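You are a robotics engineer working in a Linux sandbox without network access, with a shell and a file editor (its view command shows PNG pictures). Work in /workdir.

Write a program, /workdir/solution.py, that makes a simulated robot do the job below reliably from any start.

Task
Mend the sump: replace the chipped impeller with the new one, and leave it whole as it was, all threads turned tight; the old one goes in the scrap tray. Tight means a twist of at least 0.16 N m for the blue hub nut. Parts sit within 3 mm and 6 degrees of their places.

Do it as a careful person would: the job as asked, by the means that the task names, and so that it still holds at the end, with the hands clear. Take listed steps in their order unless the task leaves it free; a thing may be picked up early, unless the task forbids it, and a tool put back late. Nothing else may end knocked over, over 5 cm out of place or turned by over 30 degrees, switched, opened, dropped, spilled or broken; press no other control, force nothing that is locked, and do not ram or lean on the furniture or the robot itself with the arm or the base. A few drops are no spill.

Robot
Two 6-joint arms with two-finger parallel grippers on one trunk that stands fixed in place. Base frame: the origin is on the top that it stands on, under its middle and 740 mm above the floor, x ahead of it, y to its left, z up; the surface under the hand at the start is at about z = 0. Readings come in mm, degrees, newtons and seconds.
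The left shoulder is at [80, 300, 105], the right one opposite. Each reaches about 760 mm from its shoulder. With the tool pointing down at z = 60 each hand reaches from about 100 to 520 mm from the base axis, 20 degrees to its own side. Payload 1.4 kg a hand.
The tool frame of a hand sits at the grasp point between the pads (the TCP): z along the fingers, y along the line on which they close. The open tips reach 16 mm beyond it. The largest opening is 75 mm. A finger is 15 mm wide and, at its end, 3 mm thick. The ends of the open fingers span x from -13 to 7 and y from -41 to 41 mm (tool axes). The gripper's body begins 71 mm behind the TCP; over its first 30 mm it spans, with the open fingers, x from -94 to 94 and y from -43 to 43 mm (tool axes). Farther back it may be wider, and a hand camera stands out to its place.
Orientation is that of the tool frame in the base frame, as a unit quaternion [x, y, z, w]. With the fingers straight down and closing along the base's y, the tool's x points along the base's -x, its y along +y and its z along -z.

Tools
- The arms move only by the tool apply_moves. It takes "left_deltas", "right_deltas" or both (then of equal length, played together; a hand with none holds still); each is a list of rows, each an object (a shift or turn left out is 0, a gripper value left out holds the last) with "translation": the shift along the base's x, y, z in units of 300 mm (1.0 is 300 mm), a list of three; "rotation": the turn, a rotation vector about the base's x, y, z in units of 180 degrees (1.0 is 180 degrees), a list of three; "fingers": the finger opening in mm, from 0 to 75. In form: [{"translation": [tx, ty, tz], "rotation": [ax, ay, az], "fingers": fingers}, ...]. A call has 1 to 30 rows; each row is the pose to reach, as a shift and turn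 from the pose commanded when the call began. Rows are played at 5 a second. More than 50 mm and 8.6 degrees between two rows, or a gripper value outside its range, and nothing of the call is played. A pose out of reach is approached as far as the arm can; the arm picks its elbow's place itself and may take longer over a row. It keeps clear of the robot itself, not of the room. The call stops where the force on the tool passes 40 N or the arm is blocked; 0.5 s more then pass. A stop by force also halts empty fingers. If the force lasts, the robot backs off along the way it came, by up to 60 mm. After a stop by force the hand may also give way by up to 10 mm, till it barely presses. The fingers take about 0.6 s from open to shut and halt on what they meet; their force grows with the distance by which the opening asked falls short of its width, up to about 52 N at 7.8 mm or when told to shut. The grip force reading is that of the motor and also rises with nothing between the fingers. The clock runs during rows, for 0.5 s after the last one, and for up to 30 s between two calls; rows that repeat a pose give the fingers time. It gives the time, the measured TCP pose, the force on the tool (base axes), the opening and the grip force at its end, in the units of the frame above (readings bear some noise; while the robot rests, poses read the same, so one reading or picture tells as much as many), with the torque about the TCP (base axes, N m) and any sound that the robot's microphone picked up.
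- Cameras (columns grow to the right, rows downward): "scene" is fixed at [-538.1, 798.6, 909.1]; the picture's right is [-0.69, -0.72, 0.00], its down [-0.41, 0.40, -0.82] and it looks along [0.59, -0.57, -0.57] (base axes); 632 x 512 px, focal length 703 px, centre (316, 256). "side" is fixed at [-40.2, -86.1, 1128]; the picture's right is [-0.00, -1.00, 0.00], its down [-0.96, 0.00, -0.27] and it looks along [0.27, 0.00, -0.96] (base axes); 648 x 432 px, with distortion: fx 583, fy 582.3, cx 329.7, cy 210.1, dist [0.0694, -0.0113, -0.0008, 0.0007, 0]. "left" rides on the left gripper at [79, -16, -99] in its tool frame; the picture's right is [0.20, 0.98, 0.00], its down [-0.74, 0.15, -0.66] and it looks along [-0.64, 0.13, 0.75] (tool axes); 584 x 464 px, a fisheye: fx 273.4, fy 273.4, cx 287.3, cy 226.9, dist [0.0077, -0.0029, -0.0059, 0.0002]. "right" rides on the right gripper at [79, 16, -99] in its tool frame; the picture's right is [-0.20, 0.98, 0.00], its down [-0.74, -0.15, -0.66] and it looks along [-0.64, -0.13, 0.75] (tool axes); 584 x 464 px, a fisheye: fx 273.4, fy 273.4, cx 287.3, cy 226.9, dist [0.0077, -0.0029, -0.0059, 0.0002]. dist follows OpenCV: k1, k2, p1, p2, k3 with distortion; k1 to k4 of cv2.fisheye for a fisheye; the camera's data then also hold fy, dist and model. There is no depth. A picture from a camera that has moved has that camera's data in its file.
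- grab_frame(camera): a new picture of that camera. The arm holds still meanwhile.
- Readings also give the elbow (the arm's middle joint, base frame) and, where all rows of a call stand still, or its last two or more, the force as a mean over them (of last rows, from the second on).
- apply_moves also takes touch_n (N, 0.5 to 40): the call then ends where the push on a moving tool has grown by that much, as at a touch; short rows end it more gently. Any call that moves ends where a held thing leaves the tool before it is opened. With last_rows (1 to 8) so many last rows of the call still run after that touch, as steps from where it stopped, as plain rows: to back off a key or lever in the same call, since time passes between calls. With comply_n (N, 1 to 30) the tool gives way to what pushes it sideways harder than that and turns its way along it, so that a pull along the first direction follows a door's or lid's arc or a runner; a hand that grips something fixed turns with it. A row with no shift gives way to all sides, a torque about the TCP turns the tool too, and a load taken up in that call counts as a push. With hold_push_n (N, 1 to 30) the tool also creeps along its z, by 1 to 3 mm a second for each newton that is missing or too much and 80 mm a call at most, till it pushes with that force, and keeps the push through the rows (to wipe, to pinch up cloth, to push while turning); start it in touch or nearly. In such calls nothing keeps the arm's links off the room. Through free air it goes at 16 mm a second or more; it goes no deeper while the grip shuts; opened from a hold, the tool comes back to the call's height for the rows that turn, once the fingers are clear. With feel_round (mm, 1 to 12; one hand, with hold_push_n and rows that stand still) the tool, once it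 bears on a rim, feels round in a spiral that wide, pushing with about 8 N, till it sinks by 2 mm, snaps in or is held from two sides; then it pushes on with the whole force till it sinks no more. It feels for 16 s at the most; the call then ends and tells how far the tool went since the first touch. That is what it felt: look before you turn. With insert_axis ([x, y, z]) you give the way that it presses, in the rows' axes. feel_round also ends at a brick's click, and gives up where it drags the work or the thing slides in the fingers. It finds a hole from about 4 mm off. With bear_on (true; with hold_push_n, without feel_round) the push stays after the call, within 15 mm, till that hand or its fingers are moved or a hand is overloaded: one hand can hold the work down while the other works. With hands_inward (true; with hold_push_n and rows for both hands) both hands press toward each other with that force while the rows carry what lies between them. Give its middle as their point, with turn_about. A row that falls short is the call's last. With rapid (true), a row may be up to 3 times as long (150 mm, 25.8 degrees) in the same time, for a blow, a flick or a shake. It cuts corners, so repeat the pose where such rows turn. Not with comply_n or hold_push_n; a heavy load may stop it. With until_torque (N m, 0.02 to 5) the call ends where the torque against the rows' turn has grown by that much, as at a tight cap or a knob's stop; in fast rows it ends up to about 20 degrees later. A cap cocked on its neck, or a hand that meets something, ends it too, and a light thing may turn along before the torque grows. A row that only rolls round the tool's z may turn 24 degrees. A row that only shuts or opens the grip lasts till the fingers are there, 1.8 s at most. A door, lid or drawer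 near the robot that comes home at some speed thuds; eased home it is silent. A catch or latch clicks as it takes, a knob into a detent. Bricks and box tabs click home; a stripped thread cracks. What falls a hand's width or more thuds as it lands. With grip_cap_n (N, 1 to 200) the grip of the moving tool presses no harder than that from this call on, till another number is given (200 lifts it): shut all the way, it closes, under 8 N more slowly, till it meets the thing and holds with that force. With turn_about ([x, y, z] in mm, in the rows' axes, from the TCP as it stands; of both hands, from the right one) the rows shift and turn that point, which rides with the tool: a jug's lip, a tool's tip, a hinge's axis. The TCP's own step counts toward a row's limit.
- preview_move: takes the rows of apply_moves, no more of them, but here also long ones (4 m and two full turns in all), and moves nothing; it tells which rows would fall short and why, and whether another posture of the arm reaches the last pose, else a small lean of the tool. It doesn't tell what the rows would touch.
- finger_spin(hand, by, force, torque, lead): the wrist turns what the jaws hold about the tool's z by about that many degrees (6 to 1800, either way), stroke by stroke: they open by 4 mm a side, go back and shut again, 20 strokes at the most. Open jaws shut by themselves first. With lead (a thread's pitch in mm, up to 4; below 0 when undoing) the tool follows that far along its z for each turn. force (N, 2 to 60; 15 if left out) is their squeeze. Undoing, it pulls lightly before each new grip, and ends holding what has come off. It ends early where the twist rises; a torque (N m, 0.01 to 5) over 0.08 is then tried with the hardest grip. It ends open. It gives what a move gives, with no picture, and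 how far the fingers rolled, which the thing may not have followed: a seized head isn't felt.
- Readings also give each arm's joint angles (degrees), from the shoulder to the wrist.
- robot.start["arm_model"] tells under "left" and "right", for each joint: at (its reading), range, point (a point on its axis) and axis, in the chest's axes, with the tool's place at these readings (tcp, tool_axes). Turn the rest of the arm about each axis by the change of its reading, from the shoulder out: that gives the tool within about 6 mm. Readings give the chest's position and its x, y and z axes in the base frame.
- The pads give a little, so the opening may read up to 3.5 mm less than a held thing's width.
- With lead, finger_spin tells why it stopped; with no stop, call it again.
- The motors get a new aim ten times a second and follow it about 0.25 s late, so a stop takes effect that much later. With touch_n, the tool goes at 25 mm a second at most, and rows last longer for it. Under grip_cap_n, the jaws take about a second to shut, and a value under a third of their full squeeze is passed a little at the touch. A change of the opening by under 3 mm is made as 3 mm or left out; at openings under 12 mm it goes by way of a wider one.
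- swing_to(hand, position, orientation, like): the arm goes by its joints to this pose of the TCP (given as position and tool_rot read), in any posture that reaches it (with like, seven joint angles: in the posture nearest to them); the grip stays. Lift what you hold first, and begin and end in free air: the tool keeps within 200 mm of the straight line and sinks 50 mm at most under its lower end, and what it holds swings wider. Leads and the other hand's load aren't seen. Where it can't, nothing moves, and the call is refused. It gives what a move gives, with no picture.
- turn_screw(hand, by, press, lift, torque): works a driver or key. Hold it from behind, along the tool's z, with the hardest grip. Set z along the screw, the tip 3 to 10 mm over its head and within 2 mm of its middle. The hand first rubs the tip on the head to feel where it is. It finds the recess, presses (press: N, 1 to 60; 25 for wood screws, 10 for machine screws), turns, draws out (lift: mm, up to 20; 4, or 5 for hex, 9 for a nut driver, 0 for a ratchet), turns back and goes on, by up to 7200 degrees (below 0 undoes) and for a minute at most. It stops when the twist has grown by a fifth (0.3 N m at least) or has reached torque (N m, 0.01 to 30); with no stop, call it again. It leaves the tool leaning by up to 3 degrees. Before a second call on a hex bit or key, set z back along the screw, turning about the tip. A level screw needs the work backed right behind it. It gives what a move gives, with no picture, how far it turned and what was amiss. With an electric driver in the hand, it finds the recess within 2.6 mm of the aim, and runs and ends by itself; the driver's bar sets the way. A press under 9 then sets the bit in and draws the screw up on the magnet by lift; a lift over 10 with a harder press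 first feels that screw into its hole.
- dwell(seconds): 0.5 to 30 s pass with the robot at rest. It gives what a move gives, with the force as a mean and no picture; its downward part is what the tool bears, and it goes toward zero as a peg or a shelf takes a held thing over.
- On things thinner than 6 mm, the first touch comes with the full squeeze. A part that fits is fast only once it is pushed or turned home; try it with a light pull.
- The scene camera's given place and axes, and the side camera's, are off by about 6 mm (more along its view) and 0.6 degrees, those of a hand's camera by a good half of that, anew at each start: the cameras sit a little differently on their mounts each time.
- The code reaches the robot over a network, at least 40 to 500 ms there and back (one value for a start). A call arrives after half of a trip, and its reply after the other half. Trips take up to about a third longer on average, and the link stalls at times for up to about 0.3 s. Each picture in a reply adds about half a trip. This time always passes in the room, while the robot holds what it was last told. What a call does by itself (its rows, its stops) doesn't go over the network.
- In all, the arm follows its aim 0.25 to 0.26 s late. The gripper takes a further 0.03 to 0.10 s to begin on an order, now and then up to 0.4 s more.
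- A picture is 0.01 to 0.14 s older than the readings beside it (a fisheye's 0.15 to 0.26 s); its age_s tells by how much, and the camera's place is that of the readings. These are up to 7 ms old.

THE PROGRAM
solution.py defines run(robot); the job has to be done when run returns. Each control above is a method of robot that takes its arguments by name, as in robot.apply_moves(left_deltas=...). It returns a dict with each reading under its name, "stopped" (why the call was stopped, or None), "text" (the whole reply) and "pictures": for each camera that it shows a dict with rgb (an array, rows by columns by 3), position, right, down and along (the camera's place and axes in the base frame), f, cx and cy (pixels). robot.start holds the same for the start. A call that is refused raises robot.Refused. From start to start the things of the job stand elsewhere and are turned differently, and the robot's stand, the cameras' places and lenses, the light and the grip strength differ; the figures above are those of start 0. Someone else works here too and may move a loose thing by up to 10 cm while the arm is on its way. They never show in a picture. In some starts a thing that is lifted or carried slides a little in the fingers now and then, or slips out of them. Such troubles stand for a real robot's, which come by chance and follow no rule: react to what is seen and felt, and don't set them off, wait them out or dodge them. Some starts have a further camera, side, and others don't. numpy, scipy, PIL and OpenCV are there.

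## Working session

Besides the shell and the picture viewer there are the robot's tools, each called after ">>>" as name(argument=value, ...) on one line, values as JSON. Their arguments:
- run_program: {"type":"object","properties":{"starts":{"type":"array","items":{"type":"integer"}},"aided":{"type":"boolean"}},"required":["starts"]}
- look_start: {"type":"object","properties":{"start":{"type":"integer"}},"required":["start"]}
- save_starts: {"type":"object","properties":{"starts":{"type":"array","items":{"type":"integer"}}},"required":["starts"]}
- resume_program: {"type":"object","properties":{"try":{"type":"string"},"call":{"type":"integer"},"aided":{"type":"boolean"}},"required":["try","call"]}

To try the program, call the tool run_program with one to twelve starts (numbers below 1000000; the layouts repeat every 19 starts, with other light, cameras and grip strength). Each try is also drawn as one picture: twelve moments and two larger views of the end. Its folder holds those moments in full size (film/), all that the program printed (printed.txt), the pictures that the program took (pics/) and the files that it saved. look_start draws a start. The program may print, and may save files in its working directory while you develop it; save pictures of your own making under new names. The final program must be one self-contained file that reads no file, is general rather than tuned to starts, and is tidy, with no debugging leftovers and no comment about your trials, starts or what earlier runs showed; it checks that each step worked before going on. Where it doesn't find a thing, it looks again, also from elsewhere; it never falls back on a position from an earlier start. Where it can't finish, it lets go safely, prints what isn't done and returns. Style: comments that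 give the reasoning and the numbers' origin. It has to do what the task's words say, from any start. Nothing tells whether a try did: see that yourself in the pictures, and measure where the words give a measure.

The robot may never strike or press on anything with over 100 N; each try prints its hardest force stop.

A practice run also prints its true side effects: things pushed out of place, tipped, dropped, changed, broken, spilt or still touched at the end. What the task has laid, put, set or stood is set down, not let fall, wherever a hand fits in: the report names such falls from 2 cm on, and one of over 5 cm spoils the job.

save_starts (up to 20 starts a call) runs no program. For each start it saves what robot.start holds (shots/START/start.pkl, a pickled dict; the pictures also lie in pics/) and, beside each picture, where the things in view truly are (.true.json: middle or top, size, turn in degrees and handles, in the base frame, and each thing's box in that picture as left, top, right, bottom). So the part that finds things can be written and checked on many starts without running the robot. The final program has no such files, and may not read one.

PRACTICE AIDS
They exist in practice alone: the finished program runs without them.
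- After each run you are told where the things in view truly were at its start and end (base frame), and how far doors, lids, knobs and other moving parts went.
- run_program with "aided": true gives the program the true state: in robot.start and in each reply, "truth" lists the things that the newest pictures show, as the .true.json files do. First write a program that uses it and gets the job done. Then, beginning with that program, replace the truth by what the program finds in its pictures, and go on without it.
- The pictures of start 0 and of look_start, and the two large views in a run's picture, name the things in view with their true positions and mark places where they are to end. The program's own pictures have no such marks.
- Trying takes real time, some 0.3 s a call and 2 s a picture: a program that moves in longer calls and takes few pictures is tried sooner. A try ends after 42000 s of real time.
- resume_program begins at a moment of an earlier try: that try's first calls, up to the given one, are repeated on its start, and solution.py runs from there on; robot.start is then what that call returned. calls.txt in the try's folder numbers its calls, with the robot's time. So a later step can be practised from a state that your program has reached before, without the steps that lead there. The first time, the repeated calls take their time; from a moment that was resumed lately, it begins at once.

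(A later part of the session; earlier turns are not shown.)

```bash
cd /workdir; cat src/p3_shapes.py src/p4_bench.py
```

```text
# ---------------------------------------------------------------------------------------------
# The things of the job and the hand, as measured in close pictures
# ---------------------------------------------------------------------------------------------

def nut_shape(eye):
    return [(drum(17, 0, 16.9, BLUE, 48, eye), [rings((17, 0), (17, 17), (14, 20))])]


BLADE = [(22, 14), (60, 17.7), (142, 9.5)]  # along the spray arm, and its half width there
BLADE_Z = 3, 13


def spray_arm_shape(eye):
    edges, solids = [], []
    for end in (-1, 1):
        for (x0, y0), (x1, y1) in zip(BLADE, BLADE[1:]):
            for side in (-1, 1):
                z = BLADE_Z[0] if side * eye[1] > y0 else BLADE_Z[1]
                edges.append(line((end * x0, side * y0, z), (end * x1, side * y1, z),
                                  (0, side, 0), SLATE, (x1 - x0) // 6))
            solids.append(np.array([[end * x, side * y, z] for x, y in ((x0, y0), (x1 + 4, y1))
                                    for side in (-1, 1) for z in BLADE_Z], float))
        edges.append(line((end * 150, -6, 8), (end * 150, 6, 8), (end, 0, 0), SLATE, 3))
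    return [(arc(11.7, 20, DARK, 32), [rings((21, 0), (21, 20))]), (np.vstack(edges), solids)]


def screen_shape(eye):
    return [(arc(11.7, 22, DARK, 24), [rings((19, 3), (19, 22))]),
            (arc(82, 2.6, WHITE, 90), [rings((82, 0), (82, 2.6))])]


def impeller_shape(tone):
    def shape(eye):
        return [(arc(7.6, 22, BRIGHT, 20), [rings((8, 2), (8, 22))]),
                (drum(24, 0, 2, tone, 48, eye), [rings((24, 0), (24, 10))])]
    return shape


def tray_shape(eye):
    edges = []
    for out, reach, half in ((1, 0, 0), 60, 38), ((0, 1, 0), 50, 48):
        for out in np.array(out), -np.array(out):
            middle = reach * out + (0, 0, 0 if eye @ out > reach else 25)
            along = half * np.cross(out, (0, 0, 1))
            edges.append(line(middle - along, middle + along, out, RED, 16))
    return [(np.vstack(edges), [lattice([-60, 60], [-50, 50], [0, 25])])]


class Part:
    """A loose part. Its frame lies in the middle of its underside."""

    def __init__(self, name, shape, colour, seat, hub, grip_height, radius, core=(0, 0)):
        self.name, self.shape, self.colour, self.seat = name, shape, colour, seat
        self.hub = hub  # its width between the pads
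        self.grip_height = grip_height  # of the pads' middle over its underside
        # Its footprint is all within the radius of a core with these half sides.
        self.radius, self.core = radius, np.array(core)
        self.round, self.reach = not any(core), radius + max(core)
        self.solids = [solid for _, solids in shape(np.array([0, 1, 300])) for solid in solids]
        self.spine = lattice(np.linspace(-core[0], core[0], 1 + core[0] // 6), [0], [0])
        rim = rings((radius, 0), (radius * 2 / 3, 0), (radius / 3, 0))
        self.underside = np.vstack([point + rim[::1 if self.round else 6] for point in self.spine])
        self.pose = seat  # where it was last seen
        self.state = 'seated'  # or 'held', 'loose' on the table, 'scrapped', 'lost'

    def distance(self, points, pose):
        """How far points are from its footprint when it has this pose."""
        beyond = np.maximum(np.abs(placed(inverse(pose), points)[..., :2]) - self.core, 0)
        return np.linalg.norm(beyond, axis=-1) - self.radius

    def hold(self, turn, tilt):
        """Its pose in the frame of a tool that holds it by the hub, so turned and tilted."""
        return frame(PADS) @ inverse(pointing((0, 0, self.grip_height), turn, tilt))

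    def layers_at(self, pose, eye):
        """Its layers in the frame in which it has this pose."""
        layers = []
        for edges, solids in self.shape(placed(inverse(pose), eye)):
            edges = edges.copy()
            edges[:, :9] = (edges[:, :9].reshape(-1, 3) @ pose[:3, :3].T).reshape(-1, 9)
            edges[:, :3] += pose[:3, 3]
            layers.append((edges, [placed(pose, solid) for solid in solids]))
        return layers


RIM_RADIUS, RIM_TOP = 88.6, 77  # the tub's black rim
POST_RADIUS, POST_TOP = 11, 115  # the post that carries the screen and the spray arm
STUD_RADIUS, STUD_TOP = 6, 127  # the nut's stud on top of it
SHAFT = (0, -46)  # the impeller's shaft
SHAFT_TOP = 59


def sump_layers(eye, closed):
    """The bolted-down sump: its post, the rim with the screen in it or not, the blue plate."""
    post = [rings((POST_RADIUS, 72 if closed else 45), (POST_RADIUS, POST_TOP)),
            rings((STUD_RADIUS, POST_TOP), (STUD_RADIUS, STUD_TOP))]
    rim = [arc(RIM_RADIUS, 75, DARK, 90), arc(82, 74.6, BRIGHT, 90)]
    plate = []
    for out, along in zip(heading(np.arange(0, 360, 90)), heading(np.arange(90, 450, 90))):
        middle = 100 * out + (0, 0, 0 if eye @ out > 100 else 3.5)
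        plate.append(line(middle - 96 * along, middle + 96 * along, out, BLUE, 30))
        plate.append(drum(4.5, 3.5, 6.7, BRIGHT, 8, eye, 87.7 * (out + along)[:2]))
    return [(NO_EDGES, post), (np.vstack(rim), [rings((90, 76), (85, 45), (75, 20))]),
            (np.vstack(plate), [])]


PADS = np.array([0, 0, 9.0])  # the middle of the stretch of the pads that meets a hub


def finger_edges(opening):
    """Straight stretches of the fingers' outline: back, outer side (two) and tip."""
    stretches = [((-45.3, 2.0, -30), (-9.8, -0.2, 9), (0, -1, 0), 14),
                 ((6.4, 7.6, -12), (6.4, 3.5, 11), (0, 1, 0), 8),
                 ((6.3, 24.2, -52), (6.7, 13.1, -26), (0, 1, 0), 8),
                 ((6.3, 0.7, 14.6), (7.0, 2.3, 13.9), (1, 0, 1), 2)]
    pad = np.array([0, opening / 2, 0])
    return np.vstack([line((start + pad) * side, (end + pad) * side, outward * side, DARK, count)
                      for side in np.array([[1, 1, 1], [1, -1, 1]])
                      for start, end, outward, count in stretches])


def hand_solids(opening):
    """The fingers, each in three pieces, and the part of the gripper's body that is in sight."""
    slices = [(14.5, -8, 3), (-12, -29, 8), (-26, -42, 13), (-52, -62, 25), (-71, -62, 25)]
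    solids = [np.array([[x, side * (opening / 2 + y), z] for z, back, thick in pair
                        for x, y in ((back, 0), (back, 3), (6.5, thick), (6.5, 0))])
              for side in (-1, 1) for pair in zip(slices, slices[1:])]
    return solids + [lattice([-94, -40, 12], np.linspace(-50, 50, 5), [-62, -140])]


def hand_points(opening):
    """Points all over the fingers, the face of the gripper's body and the camera."""
    share = np.linspace(0, 1, 5)[:, None, None]
    fingers = [(share * piece[:4] + (1 - share) * piece[4:]).reshape(-1, 3)
               for piece in hand_solids(opening)[:-1]]
    middles = [(points + np.roll(points, 1, 0)) / 2 for points in fingers]
    return np.vstack(fingers + middles + [lattice(np.linspace(-94, 100, 12), [-43, 0, 43], [-71])])


def camera_mount(name):
    """Where a hand's camera is meant to sit, in the tool's frame (from the robot's data)."""
    side = 1 if name == 'left' else -1
    u, _, v = np.linalg.svd([[0.203 * side, -0.7385, -0.643],
                             [0.979, 0.1535 * side, 0.133 * side],
                             [0, -0.6567, 0.754]])
    return frame((79.1, -16.2 * side, -99), u @ v)


# ---------------------------------------------------------------------------------------------
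# The bench: where things are, and where there is room
# ---------------------------------------------------------------------------------------------

CELL = 3
MAP_X, MAP_Y = np.arange(-420, 421, CELL), np.arange(-480, 481, CELL)
MAP = lattice(MAP_X, MAP_Y, [0.0]).reshape(len(MAP_X), len(MAP_Y), 3)
CLUTTER_TOP = 45  # the other jobs' things that lie about are lower than this


def cells(points):
    """The map's rows and columns under these points."""
    return tuple(np.clip(np.int32(np.round((points[..., k] - axis[0]) / CELL)), 0, len(axis) - 1)
                 for k, axis in enumerate((MAP_X, MAP_Y)))


def spread_out(view, mask, height):
    """The pixels that show the map's cells at some height, and which cells are in good sight."""
    points = MAP + (0, 0, height)
    pixels = view.pixels(placed(inverse(view.eye), points))
    rays = view.eye[:3, 3] - points
    steep = rays[..., 2] > 0.4 * np.linalg.norm(rays, axis=-1)
    return pixels, steep & (sample(mask, pixels) == 0)


def wood_in(views):
    """The table's colour: the median of all that lies about the sump, which is mostly bare."""
    about = (np.abs(MAP - (-60, 0, 0)) < (170, 280, 1)).all(-1) & (np.abs(MAP).max(-1) > 120)
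    spreads = [(view.image, *spread_out(view, view.mask, 0)) for view in views]
    return np.median(np.vstack([sample(image, pixels)[seen & about]
                                for image, pixels, seen in spreads]), 0) + 4


def colour_map(view, mask, height):
    """For each colour the map's cells that show it; under 'any' all that are in sight."""
    pixels, seen = spread_out(view, mask, height)
    warmth, tint, light = np.moveaxis(sample(view.shades, pixels), -1, 0)
    # White has a warmth of -0.22, the greys -0.4, the nut's blue -2 and brown +0.7.
    grey = seen & (warmth < -0.11) & (warmth > -1.1) & (np.abs(tint) < 0.15)
    return {'any': seen,
            'wood': seen & (warmth > -0.11) & (warmth < 0.2) & (np.abs(tint) < 0.1) & (light > -0.8),
            'white': grey & (light > -0.9),
            'slate': grey & (light < -0.3),
            'blue': seen & (warmth < -1.3),
            'brown': seen & (warmth > 0.35) & (tint > -0.2),
            'red': seen & (warmth > 0.3) & (tint < -0.35)}


def likely_poses(part, maps, allowed):
    """The three poses in which the part's footprint has most of its colour, and wood around."""
    coloured, wooden, seen = (np.float32(np.sum([colours[key] for colours in maps], 0))
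                              for key in (part.colour, 'wood', 'any'))
    layers = coloured / np.maximum(seen, 1), np.minimum(wooden, 1), np.minimum(seen, 1)
    reach = int((part.reach + 24) / CELL)
    span = np.arange(-reach, reach + 1) * CELL
    patch = lattice(span, span, [0]).reshape(len(span), len(span), 3)
    yaws = [0] if part.round else np.arange(0, 180, 5)

    def share(layer, zone):
        return cv2.filter2D(layer, -1, np.float32(zone / zone.sum()), borderType=0)

    merits = []
    for yaw in yaws:
        distance = part.distance(patch, upright((0, 0, 0), yaw))
        inside, border = distance < -2, (distance > 6) & (distance < 20)
        # What is out of sight counts half.
        merits.append(share(layers[0] + (1 - layers[2]) / 2, inside)
                      * share(layers[1] + (1 - layers[2]) / 2, border) * allowed)
    merit, turned = np.max(merits, 0), np.argmax(merits, 0)
    for _ in range(3):
        peak = np.unravel_index(merit.argmax(), merit.shape)
        if merit[peak] > 0.3:
            yield upright(MAP[peak], yaws[turned[peak]])
        merit[np.linalg.norm(MAP - MAP[peak], axis=-1) < 30] = 0


class Bench:
    """The robot's newest readings, and all that is known of the things before it."""

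    def __init__(self, robot):
        self.robot, self.reply = robot, robot.start
        # At these grip heights the fingertips, 5.5 mm further down, stay 4 mm or more over the
        # spray arm under the nut, the screen's disc and an impeller's vanes.
        self.nut = Part('hub nut', nut_shape, 'blue', upright((0, 0, 115)), 33, 12, 17)
        self.arm = Part('spray arm', spray_arm_shape, 'slate', upright((0, 0, 94), -90),
                        41.3, 11, 18, core=(132, 0))
        self.screen = Part('filter screen', screen_shape, 'white', upright((0, 0, 72)), 37, 14, 82)
        on_shaft = upright((*SHAFT, 47))
        self.old = Part('chipped impeller', impeller_shape(BROWN), 'brown', on_shaft, 14.8, 17, 24)
        self.new = Part('new impeller', impeller_shape(WHITE), 'white', on_shaft, 14.8, 17, 24)
        self.tray = Part('scrap tray', tray_shape, 'red', np.eye(4), 0, 0, 8, core=(52, 42))
        self.new.state = self.tray.state = 'lost'
        self.stack = [self.nut, self.arm, self.screen]
        self.parts = self.stack + [self.old, self.new, self.tray]
        self.bare = np.ones(MAP.shape[:2], bool)  # the cells with nothing unknown on them
        self.clutter = np.full(MAP.shape[:2], 1e3)  # the distance to the nearest other cell
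        self.far_edge = np.full(len(MAP_Y), 1e3)

    def call(self, control, **arguments):
        self.reply = getattr(self.robot, control)(**arguments)
        return self.reply

    def heard(self, sound):
        return any(row.startswith('heard') and sound in row
                   for row in self.reply['text'].splitlines())

    def shape(self, eye):
        """The sump as it stands now. Parts that have play only hide things."""
        layers = [(NO_EDGES, solids) for part in self.stack[:2] if part.state == 'seated'
                  for _, solids in part.layers_at(part.pose, eye)]
        return layers + sump_layers(eye, closed=self.screen.state == 'seated')

    def hidden(self, view, but=None):
        """The view's mask with the sump and the known parts drawn in, but for one of them."""
        solids = [solid for _, solids in sump_layers(view.eye[:3, 3], True) for solid in solids]
        solids += [placed(part.pose, solid) for part in self.parts for solid in part.solids
                   if part is not but and part.state in ('seated', 'loose')]
        return view.covered(view.mask, solids, inverse(view.eye))

    def find(self, part, views, within=1e3):
        """Looks for a part on the table, that far around its last place; True if it is found."""
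        masks = [self.hidden(view, part) for view in views]
        maps = [colour_map(view, mask, 8) for view, mask in zip(views, masks)]
        allowed = np.linalg.norm((MAP - part.pose[:3, 3])[..., :2], axis=-1) < within
        ways = np.arange(-15, 16, 3)
        turns = (0, 90) if part is self.tray else (0,)  # the tray is almost square
        spread = [5, 5, 1.5, 0.4, 0.4, 0.01 if part.round else 5]
        matches = []
        for guess in likely_poses(part, maps, allowed & (MAP[..., 0] < self.far_edge)):
            for view, mask, colours in zip(views, masks, maps):
                for turn in turns if colours['any'][cells(guess[:3, 3])] or len(views) == 1 else []:
                    match = Match(view, view.eye, part.shape, guess @ upright((0, 0, 0), turn), mask)
                    match.seek(lattice(ways, ways), guess[:3, 3], 3)
                    matches.append(match.fit(spread, match.pose[:3, 3], (7, 5, 3, 2, 2)))
            if any(match.good for match in matches):
                best = max(matches, key=lambda match: match.count * match.share)
                # Looks tell a round part's turn not at all and the others' only by half turns.
                turn = wrapped(2 * (yaw_of(best.pose) - yaw_of(part.pose))) / 2
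                yaw = yaw_of(part.pose) + (0 if part.round else turn)
                part.pose, part.state = upright(best.pose[:3, 3], yaw), 'loose'
                self.mark(part.distance(MAP, part.pose) < 12, True)  # it is no longer unknown
                return True
        return False

    def chart(self, views):
        """Maps the bare table: whatever looked like wood from somewhere."""
        bare = np.uint8(np.any([colour_map(view, view.mask, 0)['wood'] for view in views], 0))
        bare = cv2.morphologyEx(cv2.medianBlur(bare, 3), cv2.MORPH_OPEN, np.ones((5, 5)))
        _, patches, sizes, _ = cv2.connectedComponentsWithStats(bare)
        bare = (bare > 0) & (sizes[patches, cv2.CC_STAT_AREA] > 2000)  # not flecks in a print
        # Behind the last bare cell of each row stands a leaflet or the wall.
        self.far_edge = minimum_filter1d(np.maximum((bare * MAP[..., 0]).max(0), 110), 21)
        self.bare = bare
        self.mark(np.abs(MAP).max(-1) < 112, True)  # the sump is reckoned with by its shape

    def mark(self, zone, bare):
        self.bare[zone] = bare
        self.clutter = CELL * cv2.distanceTransform(np.uint8(self.bare), cv2.DIST_L2, 5)

    def is_free(self, part, pose, view):
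        """Whether a new view shows the part's place bare. What lies there is put on the map."""
        colours = colour_map(view, self.hidden(view), 0)
        taken = cv2.erode(np.uint8(colours['any'] & ~colours['wood']), np.ones((3, 3))) > 0
        distance = part.distance(MAP, pose)
        if (taken & (distance < 0)).sum() < 4:
            return True
        self.mark(taken & (distance < 50), False)
        return False

    def room(self, points, without=()):
        """How far each point is from the things on the bench (but for the table itself)."""
        x, y, z = np.moveaxis(points, -1, 0)
        out = np.hypot(x, y)
        rows, columns = cells(points)
        # Each thing is given by the distance from its footprint and by its height.
        things = [(self.clutter[rows, columns], CLUTTER_TOP),
                  (np.maximum(np.abs(x), np.abs(y)) - 100, 7),  # the plate with its bolts
                  (out - RIM_RADIUS, 46), (np.abs(out - 85) - 4, RIM_TOP),  # the tub
                  (np.hypot(x, y + SHAFT[1]) - 21, 68),  # the debris cup
                  (out - POST_RADIUS, POST_TOP), (out - STUD_RADIUS, STUD_TOP)]
        things += [(part.distance(points, part.pose), part.pose[2, 3] + 22) for part in self.parts
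                   if part.state in ('seated', 'loose') and part not in without]
        # The leaflet leans back by 20 degrees.
        leaflet = (self.far_edge[columns] - x) * 0.94 + z * 0.34
        return np.min([np.maximum(aside, z - top) for aside, top in things] + [leaflet], 0)
```

```bash
cd /workdir; cat src/p5_hand.py src/p6_plan.py
```

```text
# ---------------------------------------------------------------------------------------------
# A hand: its calibration and its moves
# ---------------------------------------------------------------------------------------------

GRIP = 45  # firm enough that a part does not pivot between the pads when it meets the post
GAP = 14  # by so much the fingers open wider than a hub
COLUMN_RADIUS = 65  # of the robot's mast and of the arms' feet
JOINT_STIFFNESS = np.radians([80, 80, 80, 10, 10, 10])  # N m for each degree


class Hand:
    def __init__(self, bench, name):
        self.bench, self.name = bench, name
        self.side = 1 if name == 'left' else -1
        self.chain = Chain(bench.robot.start, name)
        self.offsets = np.zeros(6)  # the true joint angles less the readings
        self.origin = np.array([280.0, 0, 0])  # the sump in the base frame: ahead, till it is seen
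        self.sightings = []
        self.aim = self.joints  # the joint angles last commanded
        self.lag = np.zeros(6)  # by how much the soft joints trail the command in free air
        self.held, self.in_hand = None, None  # a part, and its pose in the tool's frame
        self.wood = None
        self.mount = camera_mount(name)
        self.find_mount(View(bench.robot.start['pictures'][name]))

    # Readings

    def reading(self, key):
        return np.array(self.bench.reply[f'{self.name}_{key}'], float)

    @property
    def joints(self):
        return self.reading('joint angles')[Chain.MOVING]

    @property
    def opening(self):
        return float(self.reading('grip_width'))

    @property
    def pose(self):
        return frame(-self.origin) @ self.chain.forward(self.joints + self.offsets)[0]

    @property
    def foot(self):
        return self.chain.points[0] * (1, 1, 0) - self.origin

    def polar(self, place):
        """The bearing and the distance of a place from the arm's foot."""
        x, y = (place - self.foot)[:2]
        return np.degrees(np.arctan2(y, x)), np.hypot(x, y)

    # Seeing

    def find_mount(self, view):
        """The camera sits some millimetres off its place; the fingers in its picture tell how."""
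        edges, eye = finger_edges(self.opening), self.mount[:3, 3]
        match = Match(view, self.mount, lambda _: [(edges, [])], np.eye(4), view.blind)
        match.seek(lattice(*[np.arange(-8, 8.1)] * 3), eye, 2.5)
        if match.fit([3, 3, 3, 0.25, 0.25, 0.25], eye, (4, 3, 2, 2)).share > 0.6:
            self.mount = inverse(match.pose) @ self.mount

    def look(self):
        """Takes a picture, and from it the pose of the held part and the hand's own."""
        self.bench.call('dwell', seconds=0.5)  # a picture is up to a quarter of a second old
        view = View(self.bench.robot.grab_frame(camera=self.name)['pictures'][self.name])
        view.mask = view.covered(view.blind, hand_solids(self.opening), inverse(self.mount))
        if self.held:
            self.see_held(view)
            view.mask = view.covered(view.mask, self.held.solids,
                                     inverse(self.mount) @ self.in_hand)
        view.sighted = self.see_sump(view)
        view.eye = self.pose @ self.mount
        if self.wood is not None:
            view.compare_with(self.wood)
        return view

    def see_held(self, view):
        """The pads centre a part and square it; it may still sit or slide anywhere along them."""
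        part = self.held
        if abs(self.opening - part.hub) > 0.3 * part.hub:
            self.lose()
        match = Match(view, self.mount, part.shape, self.in_hand, view.mask)
        match.seek(lattice(np.arange(-9, 9.1), [0], np.arange(-6, 9.1)), PADS, 2.5)
        if part.reach > 50:  # only a wide part shows its slant
            match.seek(lattice([-1, 0, 1], [0], [-1, 0, 1], [0], np.arange(-12, 12.1), [0]), PADS, 2.5)
            spread = [3, 0.7, 3, 1.5, 3, 0.01 if part.round else 3]
        else:
            spread = [3, 0.5, 3, 0.3, 0.7, 0.01]
        view.held_seen = match.fit(spread, PADS).share > 0.45
        if view.held_seen:
            self.in_hand = match.pose

    def see_sump(self, view):
        self.calibrate()
        tool = self.pose
        match = Match(view, tool @ self.mount, self.bench.shape, np.eye(4), view.mask)
        if len(self.sightings) < 3:
            # Uncalibrated, the hand may be 6 degrees off, and the sump's place is open at first.
            rim = np.array([0, 0, RIM_TOP])
            for reach, pace in ([] if self.sightings else [(204, 6)]) + [(45, 3), (12, 2)]:
                ways = np.arange(-reach, reach + 1, pace)
                match.seek(lattice(ways, ways, [-10, 0, 10] if pace < 6 else [0]), rim, 1 + pace / 2)
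                if pace < 6:
                    match.seek(lattice([0], [0], [0], *[np.arange(-6, 6.1, 1.5)] * 3),
                               placed(match.pose, rim), 3)
            match.fit([15] * 3 + [3] * 3, tool[:3, 3], (10, 7, 5, 3, 2, 2))
        else:
            match.fit([3] * 3 + [0.5] * 3, tool[:3, 3], (7, 5, 3, 2, 2))
        if match.share < 0.55 or match.count < (25 if len(self.sightings) >= 3 else 80):
            return False
        doubt = np.linalg.inv(match.weight + np.diag([1e-3] * 3 + [1e-2] * 3))
        self.sightings.append((self.joints, inverse(match.pose) @ tool, doubt))
        self.calibrate()
        return True

    def calibrate(self):
        """Fits the joints' offsets and the sump's place to the sightings.

        Fixed offsets leave errors that grow with the change of posture, so a sighting counts
        for less the more its posture differs from the present one.
        """
        prior = np.diag(1 / np.square([1.5] * 6 + [300, 300, 3]))
        for _ in range(4 if self.sightings else 0):
            normal, pull = prior.copy(), -prior @ np.r_[self.offsets, 0, 0, self.origin[2]]
            for joints, seen, doubt in self.sightings:
                pose, slope = self.chain.forward(joints + self.offsets)
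                error = step(frame(-self.origin) @ pose, seen)
                slope = np.hstack([slope, -np.eye(6, 3)])
                apart = np.linalg.norm((joints - self.joints) * [1, 1, 1, 1, 1, 0.5])
                noise = np.repeat([0.15 + 0.03 * apart, 0.04 + 0.005 * apart], 3)
                weight = np.linalg.inv(doubt + np.diag(noise ** 2))
                normal += slope.T @ weight @ slope
                pull += slope.T @ weight @ error
            change = np.linalg.solve(normal, pull)
            self.offsets, self.origin = self.offsets + change[:6], self.origin + change[6:]

    # Reach

    def joints_for(self, pose, margin=3):
        """The readings at which the hand has a pose; None if a joint would be near its end."""
        joints = self.chain.backward(frame(self.origin) @ pose)
        if joints is None:
            return None
        joints = joints - self.offsets
        low, high = self.chain.limits.T
        return joints if np.all((joints > low + margin) & (joints < high - margin)) else None

    def leaning(self, pose):
        """The pose, leaning outward as little as it must: the wrist cannot point down up high."""
        across = heading(self.polar(pose[:3, 3])[0] - 90)
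        for lean in range(0, 40, 2):
            leaned = stepped(pose, np.r_[0, 0, 0, across * lean])
            if self.joints_for(leaned, 2) is not None:
                return leaned
        return None

    def meets_robot(self, points):
        """Whether points touch the mast or an arm's foot. The robot guards only its hands."""
        foot = self.chain.points[0, :2]
        columns = np.array([foot, (0, 0), foot * (1, -1)]) - self.origin[:2]
        return np.linalg.norm(points[:, None, :2] - columns, axis=-1).min() < COLUMN_RADIUS

    def allows(self, pose):
        """Whether the robot finds a pose clear of its own body, when coming from above."""
        aims = [self.joints_for(self.leaning(raised(pose, height)), 0) for height in (60, -8)]
        rows = self.rows(aims)
        reply = self.bench.robot.preview_move(**{f'{self.name}_deltas': rows})
        return 'fall short' not in reply['text']

    # Moving

    def rows(self, aims):
        start = self.chain.forward(self.aim)[0]
        steps = [step(start, self.chain.forward(aim)[0]) for aim in aims]
        return [{'translation': list(by[:3] / 300), 'rotation': list(by[3:] / 180)} for by in steps]

    def play(self, aims, pace=35, fingers=None, **options):
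        """Commands the joints through these angles, by at most pace mm and 7.5 degrees a row."""
        fine = [self.aim]
        for aim in aims:
            by = step(*(self.chain.forward(joints)[0] for joints in (fine[-1], aim)))
            count = 1 + int(max(np.linalg.norm(by[:3]) / pace, np.linalg.norm(by[3:]) / 7.5))
            fine += list(np.linspace(fine[-1], aim, count + 1)[1:])
        for first in range(1, len(fine), 30):
            chunk = fine[first:first + 30]
            rows = self.rows(chunk)
            if fingers is not None:
                rows = [dict(row, fingers=fingers) for row in rows]
            reply = self.bench.call('apply_moves', **{f'{self.name}_deltas': rows}, **options)
            self.aim = chunk[-1]
            if reply['stopped'] or 'out of reach' in reply['text']:
                self.aim = self.joints
                if 'left the tool' in (reply['stopped'] or ''):
                    self.lose()
                if 'until_torque' in options and 'torque' in (reply['stopped'] or ''):
                    return False
                raise Mishap(f'the {self.name} hand was stopped')
        return True

    def follow(self, poses, **options):
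        aims = [None if pose is None else self.joints_for(pose, 0.5) for pose in poses]
        if any(aim is None for aim in aims):
            raise Mishap(f'a place is beyond the {self.name} hand')
        low, high = self.chain.limits.T
        return self.play([np.clip(aim + self.lag, low + 0.3, high - 0.3) for aim in aims], **options)

    def note_lag(self):
        self.lag += 0.6 * (self.aim - self.joints - self.lag)

    def slide(self, goal, pace=15, **options):
        """Moves in a straight line."""
        start = self.pose
        by = step(start, goal)
        shares = np.linspace(0, 1, 2 + int(np.linalg.norm(by[:3]) / pace))[1:]
        self.follow([self.leaning(stepped(start, by * share)) for share in shares], **options)

    def settle(self, goal, tolerance):
        """Nudges the hand in free air till it is level with the goal within the tolerance."""
        wanted = self.joints_for(self.leaning(goal), 0)
        goal = self.leaning(goal)
        for _ in range(8):
            error = step(self.pose, goal)
            if np.hypot(*error[:2]) < tolerance and abs(error[2]) < 1.5:
                break
            self.play([self.aim + 0.7 * (wanted - self.joints)])
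        self.lag = self.aim - self.joints

    def route(self, start, goal, part=None, in_hand=None):
        """Poses that lead round the arm's foot from start to goal, over whatever is in the way."""
        (bearing, out), (end_bearing, end_out) = self.polar(start[:3, 3]), self.polar(goal[:3, 3])
        swing = end_bearing - bearing
        roll, end_roll = wrapped(yaw_of(start) - bearing), wrapped(yaw_of(goal) - end_bearing)
        turn = swing + end_roll - roll
        # What is left of the turn is the change of tilt, taken in the tool's own axes.
        tilting = Rotation.from_matrix((spin(z=turn) @ start[:3, :3]).T @ goal[:3, :3]).as_rotvec()
        length = np.hypot(np.radians(swing) * max(out, end_out), end_out - out)
        points = hand_points(self.opening)
        carried = placed(in_hand, part.underside) if part else points[:1]
        points = np.vstack([points, carried])

        def at(share, height):
            place = self.foot + heading(bearing + swing * share) * (out + (end_out - out) * share)
            axes = spin(z=turn * share) @ start[:3, :3] @ spin(*np.degrees(tilting) * share)
            return self.leaning(frame((*place[:2], height), axes))

        def clear(pose):
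            where = placed(pose, points)
            return where[:, 2].min() > CLUTTER_TOP and self.bench.room(where, [part]).min() > 8

        shares = np.linspace(0, 1, 2 + int(max(length / 22, abs(turn) / 7)))
        heights = []
        for share in shares:
            height = start[2, 3] + (goal[2, 3] - start[2, 3]) * share
            while (pose := at(share, height)) is not None and not clear(pose):
                height += 6
            if pose is None or self.meets_robot(placed(pose, carried)):
                return None
            heights.append(height)
        # The arm cuts corners, so it climbs two steps early and sinks two steps late.
        return [at(share, max(heights[max(k - 2, 0):k + 3])) for k, share in enumerate(shares)]

    def travel(self, goal, fingers=None):
        poses = self.route(self.pose, goal, self.held, self.in_hand)
        if poses is None:
            raise Mishap(f'the {self.name} hand finds no clear way')
        self.follow(poses + [self.leaning(goal)], fingers=fingers)
        self.note_lag()

    def press(self, start, force):
        """Pushes up or down on what is held fast, from the command start at which it rested.

        The joints are springs. Each is wound up by its share of the force, so that the wrist
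        puts no bending on the part, as a command that is merely shifted would.
        """
        lever = np.degrees(self.chain.forward(self.joints)[1][2]) / 1000
        low, high = self.chain.limits.T
        self.play([np.clip(start + force * lever / JOINT_STIFFNESS, low + 0.3, high - 0.3)], pace=6)

    def relax(self):
        """Takes the command back to where the hand is, so that it stays put when it lets go."""
        self.play([self.joints + self.lag])

    def lower(self, goal):
        """Sinks to about the goal till something stops it, and tells how far above it that was.

        Friction drowns a light touch in the force reading; the hand's falling behind shows it.
        """
        for depth in (5, 9, 13):
            self.slide(raised(goal, -depth), pace=8)
            height = step(goal, self.pose)[2]
            if height + depth > 3.5:
                break
        return height

    def comes_up(self):
        """Pulls upward with some 4 N, and tells whether the held part follows."""
        self.relax()
        start, rest = self.pose, self.aim
        self.follow([self.leaning(raised(start, 11))])
        if step(start, self.pose)[2] > 5:
            return True
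        self.play([rest])
        return False

    # Gripping

    def set_fingers(self, opening, force=GRIP):
        self.play([self.aim] * 2, fingers=opening, grip_cap_n=force)

    def take(self, part, force=GRIP):
        self.set_fingers(0, force)
        if abs(self.opening - part.hub) > 2.5:
            self.set_fingers(part.hub + GAP)
            raise Mishap(f'the fingers missed the {part.name}')
        in_hand = inverse(self.pose) @ part.pose
        in_hand[1, 3] -= placed(in_hand, np.array([0, 0, part.grip_height]))[1]  # the pads centre it
        self.held, self.in_hand, part.state = part, in_hand, 'held'

    def let_go(self, state):
        part, self.held = self.held, None
        pose = self.pose @ self.in_hand
        part.pose, part.state = upright(pose[:3, 3], yaw_of(pose)), state
        self.set_fingers(part.hub + GAP)

    def lose(self):
        part, self.held = self.held, None
        if part:
            part.pose, part.state = self.pose @ self.in_hand, 'lost'
            raise Mishap(f'the {part.name} slipped out of the {self.name} hand')

    def carrying(self, pose):
        """The tool's pose at which the held part has this pose."""
        return pose @ inverse(self.in_hand)

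    @property
    def held_pose(self):
        return self.pose @ self.in_hand


# ---------------------------------------------------------------------------------------------
# Planning: which hand takes a part how, and where the parts wait
# ---------------------------------------------------------------------------------------------

STROKE = 120  # the nut's turn between two grips: half of what the wrist can roll
PITCH = 1.75  # of the nut's thread
Carry = namedtuple('Carry', 'cost hand grip goal')  # grip: the part's pose in the tool's frame


class Planner:
    def __init__(self, bench, hands):
        self.bench, self.hands = bench, hands
        self.berths = {}  # where the parts of the stack are to wait

    def lift_from(self, part, pose):
        """How far a part has to rise straight before it may move sideways."""
        if pose[2, 3] < 30:
            return 30
        return (STUD_TOP if part in self.bench.stack else RIM_TOP) + 6 - pose[2, 3]

    def holds(self, hand, part, pose, tilt):
        """The turns at which the hand can hold a part in a pose, each with its cost."""
        bench = self.bench
        # Whatever sits over a part is off while that part is handled.
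        gone = bench.parts[:min(bench.parts.index(part), 3)]
        gone = [other for other in gone if other.state == 'seated'] + [part]
        gone += [bench.tray] if part is bench.old else []
        screwed = part is bench.nut and pose[2, 3] > POST_TOP - 10
        points, lift = hand_points(part.hub + GAP), self.lift_from(part, pose)
        found = {}
        for turn in range(0, 360, 15 if part.round else 180):
            tool = pose @ inverse(part.hold(turn, tilt))
            roll = wrapped(yaw_of(tool) - hand.polar(tool[:3, 3])[0] - screwed * STROKE / 2)
            room = bench.room(placed(tool, points), gone).min() if abs(roll) < 110 else 0
            strokes = [stepped(tool, np.r_[0, 0, 0, 0, 0, -back], pose[:3, 3])
                       for back in (np.linspace(0, STROKE, 5) if screwed else [0])]
            if room > 2 and all(hand.joints_for(raised(stroke, height)) is not None
                                for height in (lift, 0) for stroke in strokes):
                found[turn] = abs(roll) / 30 + max(10 - room, 0)
        return found

    def carry(self, part, goals):
        """The best way to take a part to one of the goals, given as (cost, pose); or None."""
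        offers = [(cost + 0.6 * tilt + abs(out - 300) / 40, k, tilt, hand)
                  for k, (cost, goal) in enumerate(goals) for hand in self.hands
                  for tilt in range(0, 28, 3) if 120 < (out := hand.polar(goal[:3, 3])[1]) < 530]
        takes = functools.cache(lambda hand, tilt: self.holds(hand, part, part.pose, tilt))
        best = None
        for cost, k, tilt, hand in sorted(offers, key=lambda offer: offer[0]):
            if best and cost > best.cost - 3:
                break
            goal = goals[k][1]
            puts = takes(hand, tilt) and self.holds(hand, part, goal, tilt)
            # The screen and the spray arm are to end turned as they were.
            strict = goal is part.seat and part.reach > 50
            pairs = [(cost + takes(hand, tilt)[first] + puts[last]
                      + strict * abs(wrapped(last - first)) / 3, first, last)
                     for first in takes(hand, tilt) for last in puts]
            for total, first, last in sorted(pairs):
                way = Carry(total, hand, part.hold(first, tilt), goal @ upright((0, 0, 0), last - first))
                if best and total > best.cost:
                    break
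                if self.works(part, way):
                    best = way
        return best

    def works(self, part, way):
        hand = way.hand
        ends = [pose @ inverse(way.grip) for pose in (part.pose, way.goal)]
        tops = [raised(end, self.lift_from(part, pose))
                for end, pose in zip(ends, (part.pose, way.goal))]
        return all(map(hand.allows, ends)) and hand.route(*tops, part, way.grip) is not None

    def places_for(self, part):
        """Poses on the bare table with their costs: roomy ones near the sump are best."""
        bench = self.bench
        table = MAP[::5, ::5].reshape(-1, 3)
        others = {other: pose for other, pose in self.berths.items()
                  if other is not part and other.state == 'seated'}
        room = np.min([bench.room(MAP, [part] + [p for p in bench.stack if p.state == 'seated'])]
                      + [other.distance(MAP, pose) for other, pose in others.items()], 0)
        places = []
        for yaw in [0] if part.round else range(0, 180, 15):
            spines = table[:, None] + part.spine @ spin(z=yaw).T
            spare = room[cells(spines)].min(1) - part.radius
            costs = np.maximum(30 - spare, 0) / 2 + np.linalg.norm(table, axis=1) / 60
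            places += [(cost, upright(place, yaw))
                       for cost, place in zip(costs[spare > 6], table[spare > 6])]
        return places

    def find_berths(self):
        """Gives each part that is still on the post a place to wait, the big ones first."""
        bench = self.bench
        for order in (bench.arm, bench.screen, bench.nut), (bench.screen, bench.arm, bench.nut):
            self.berths = {}
            for part in order:
                if part.state == 'seated':
                    way = self.carry(part, self.places_for(part))
                    if way is None:
                        break
                    self.berths[part] = way.goal
            else:
                return
        raise GiveUp('there is no room on the table for the parts')
```

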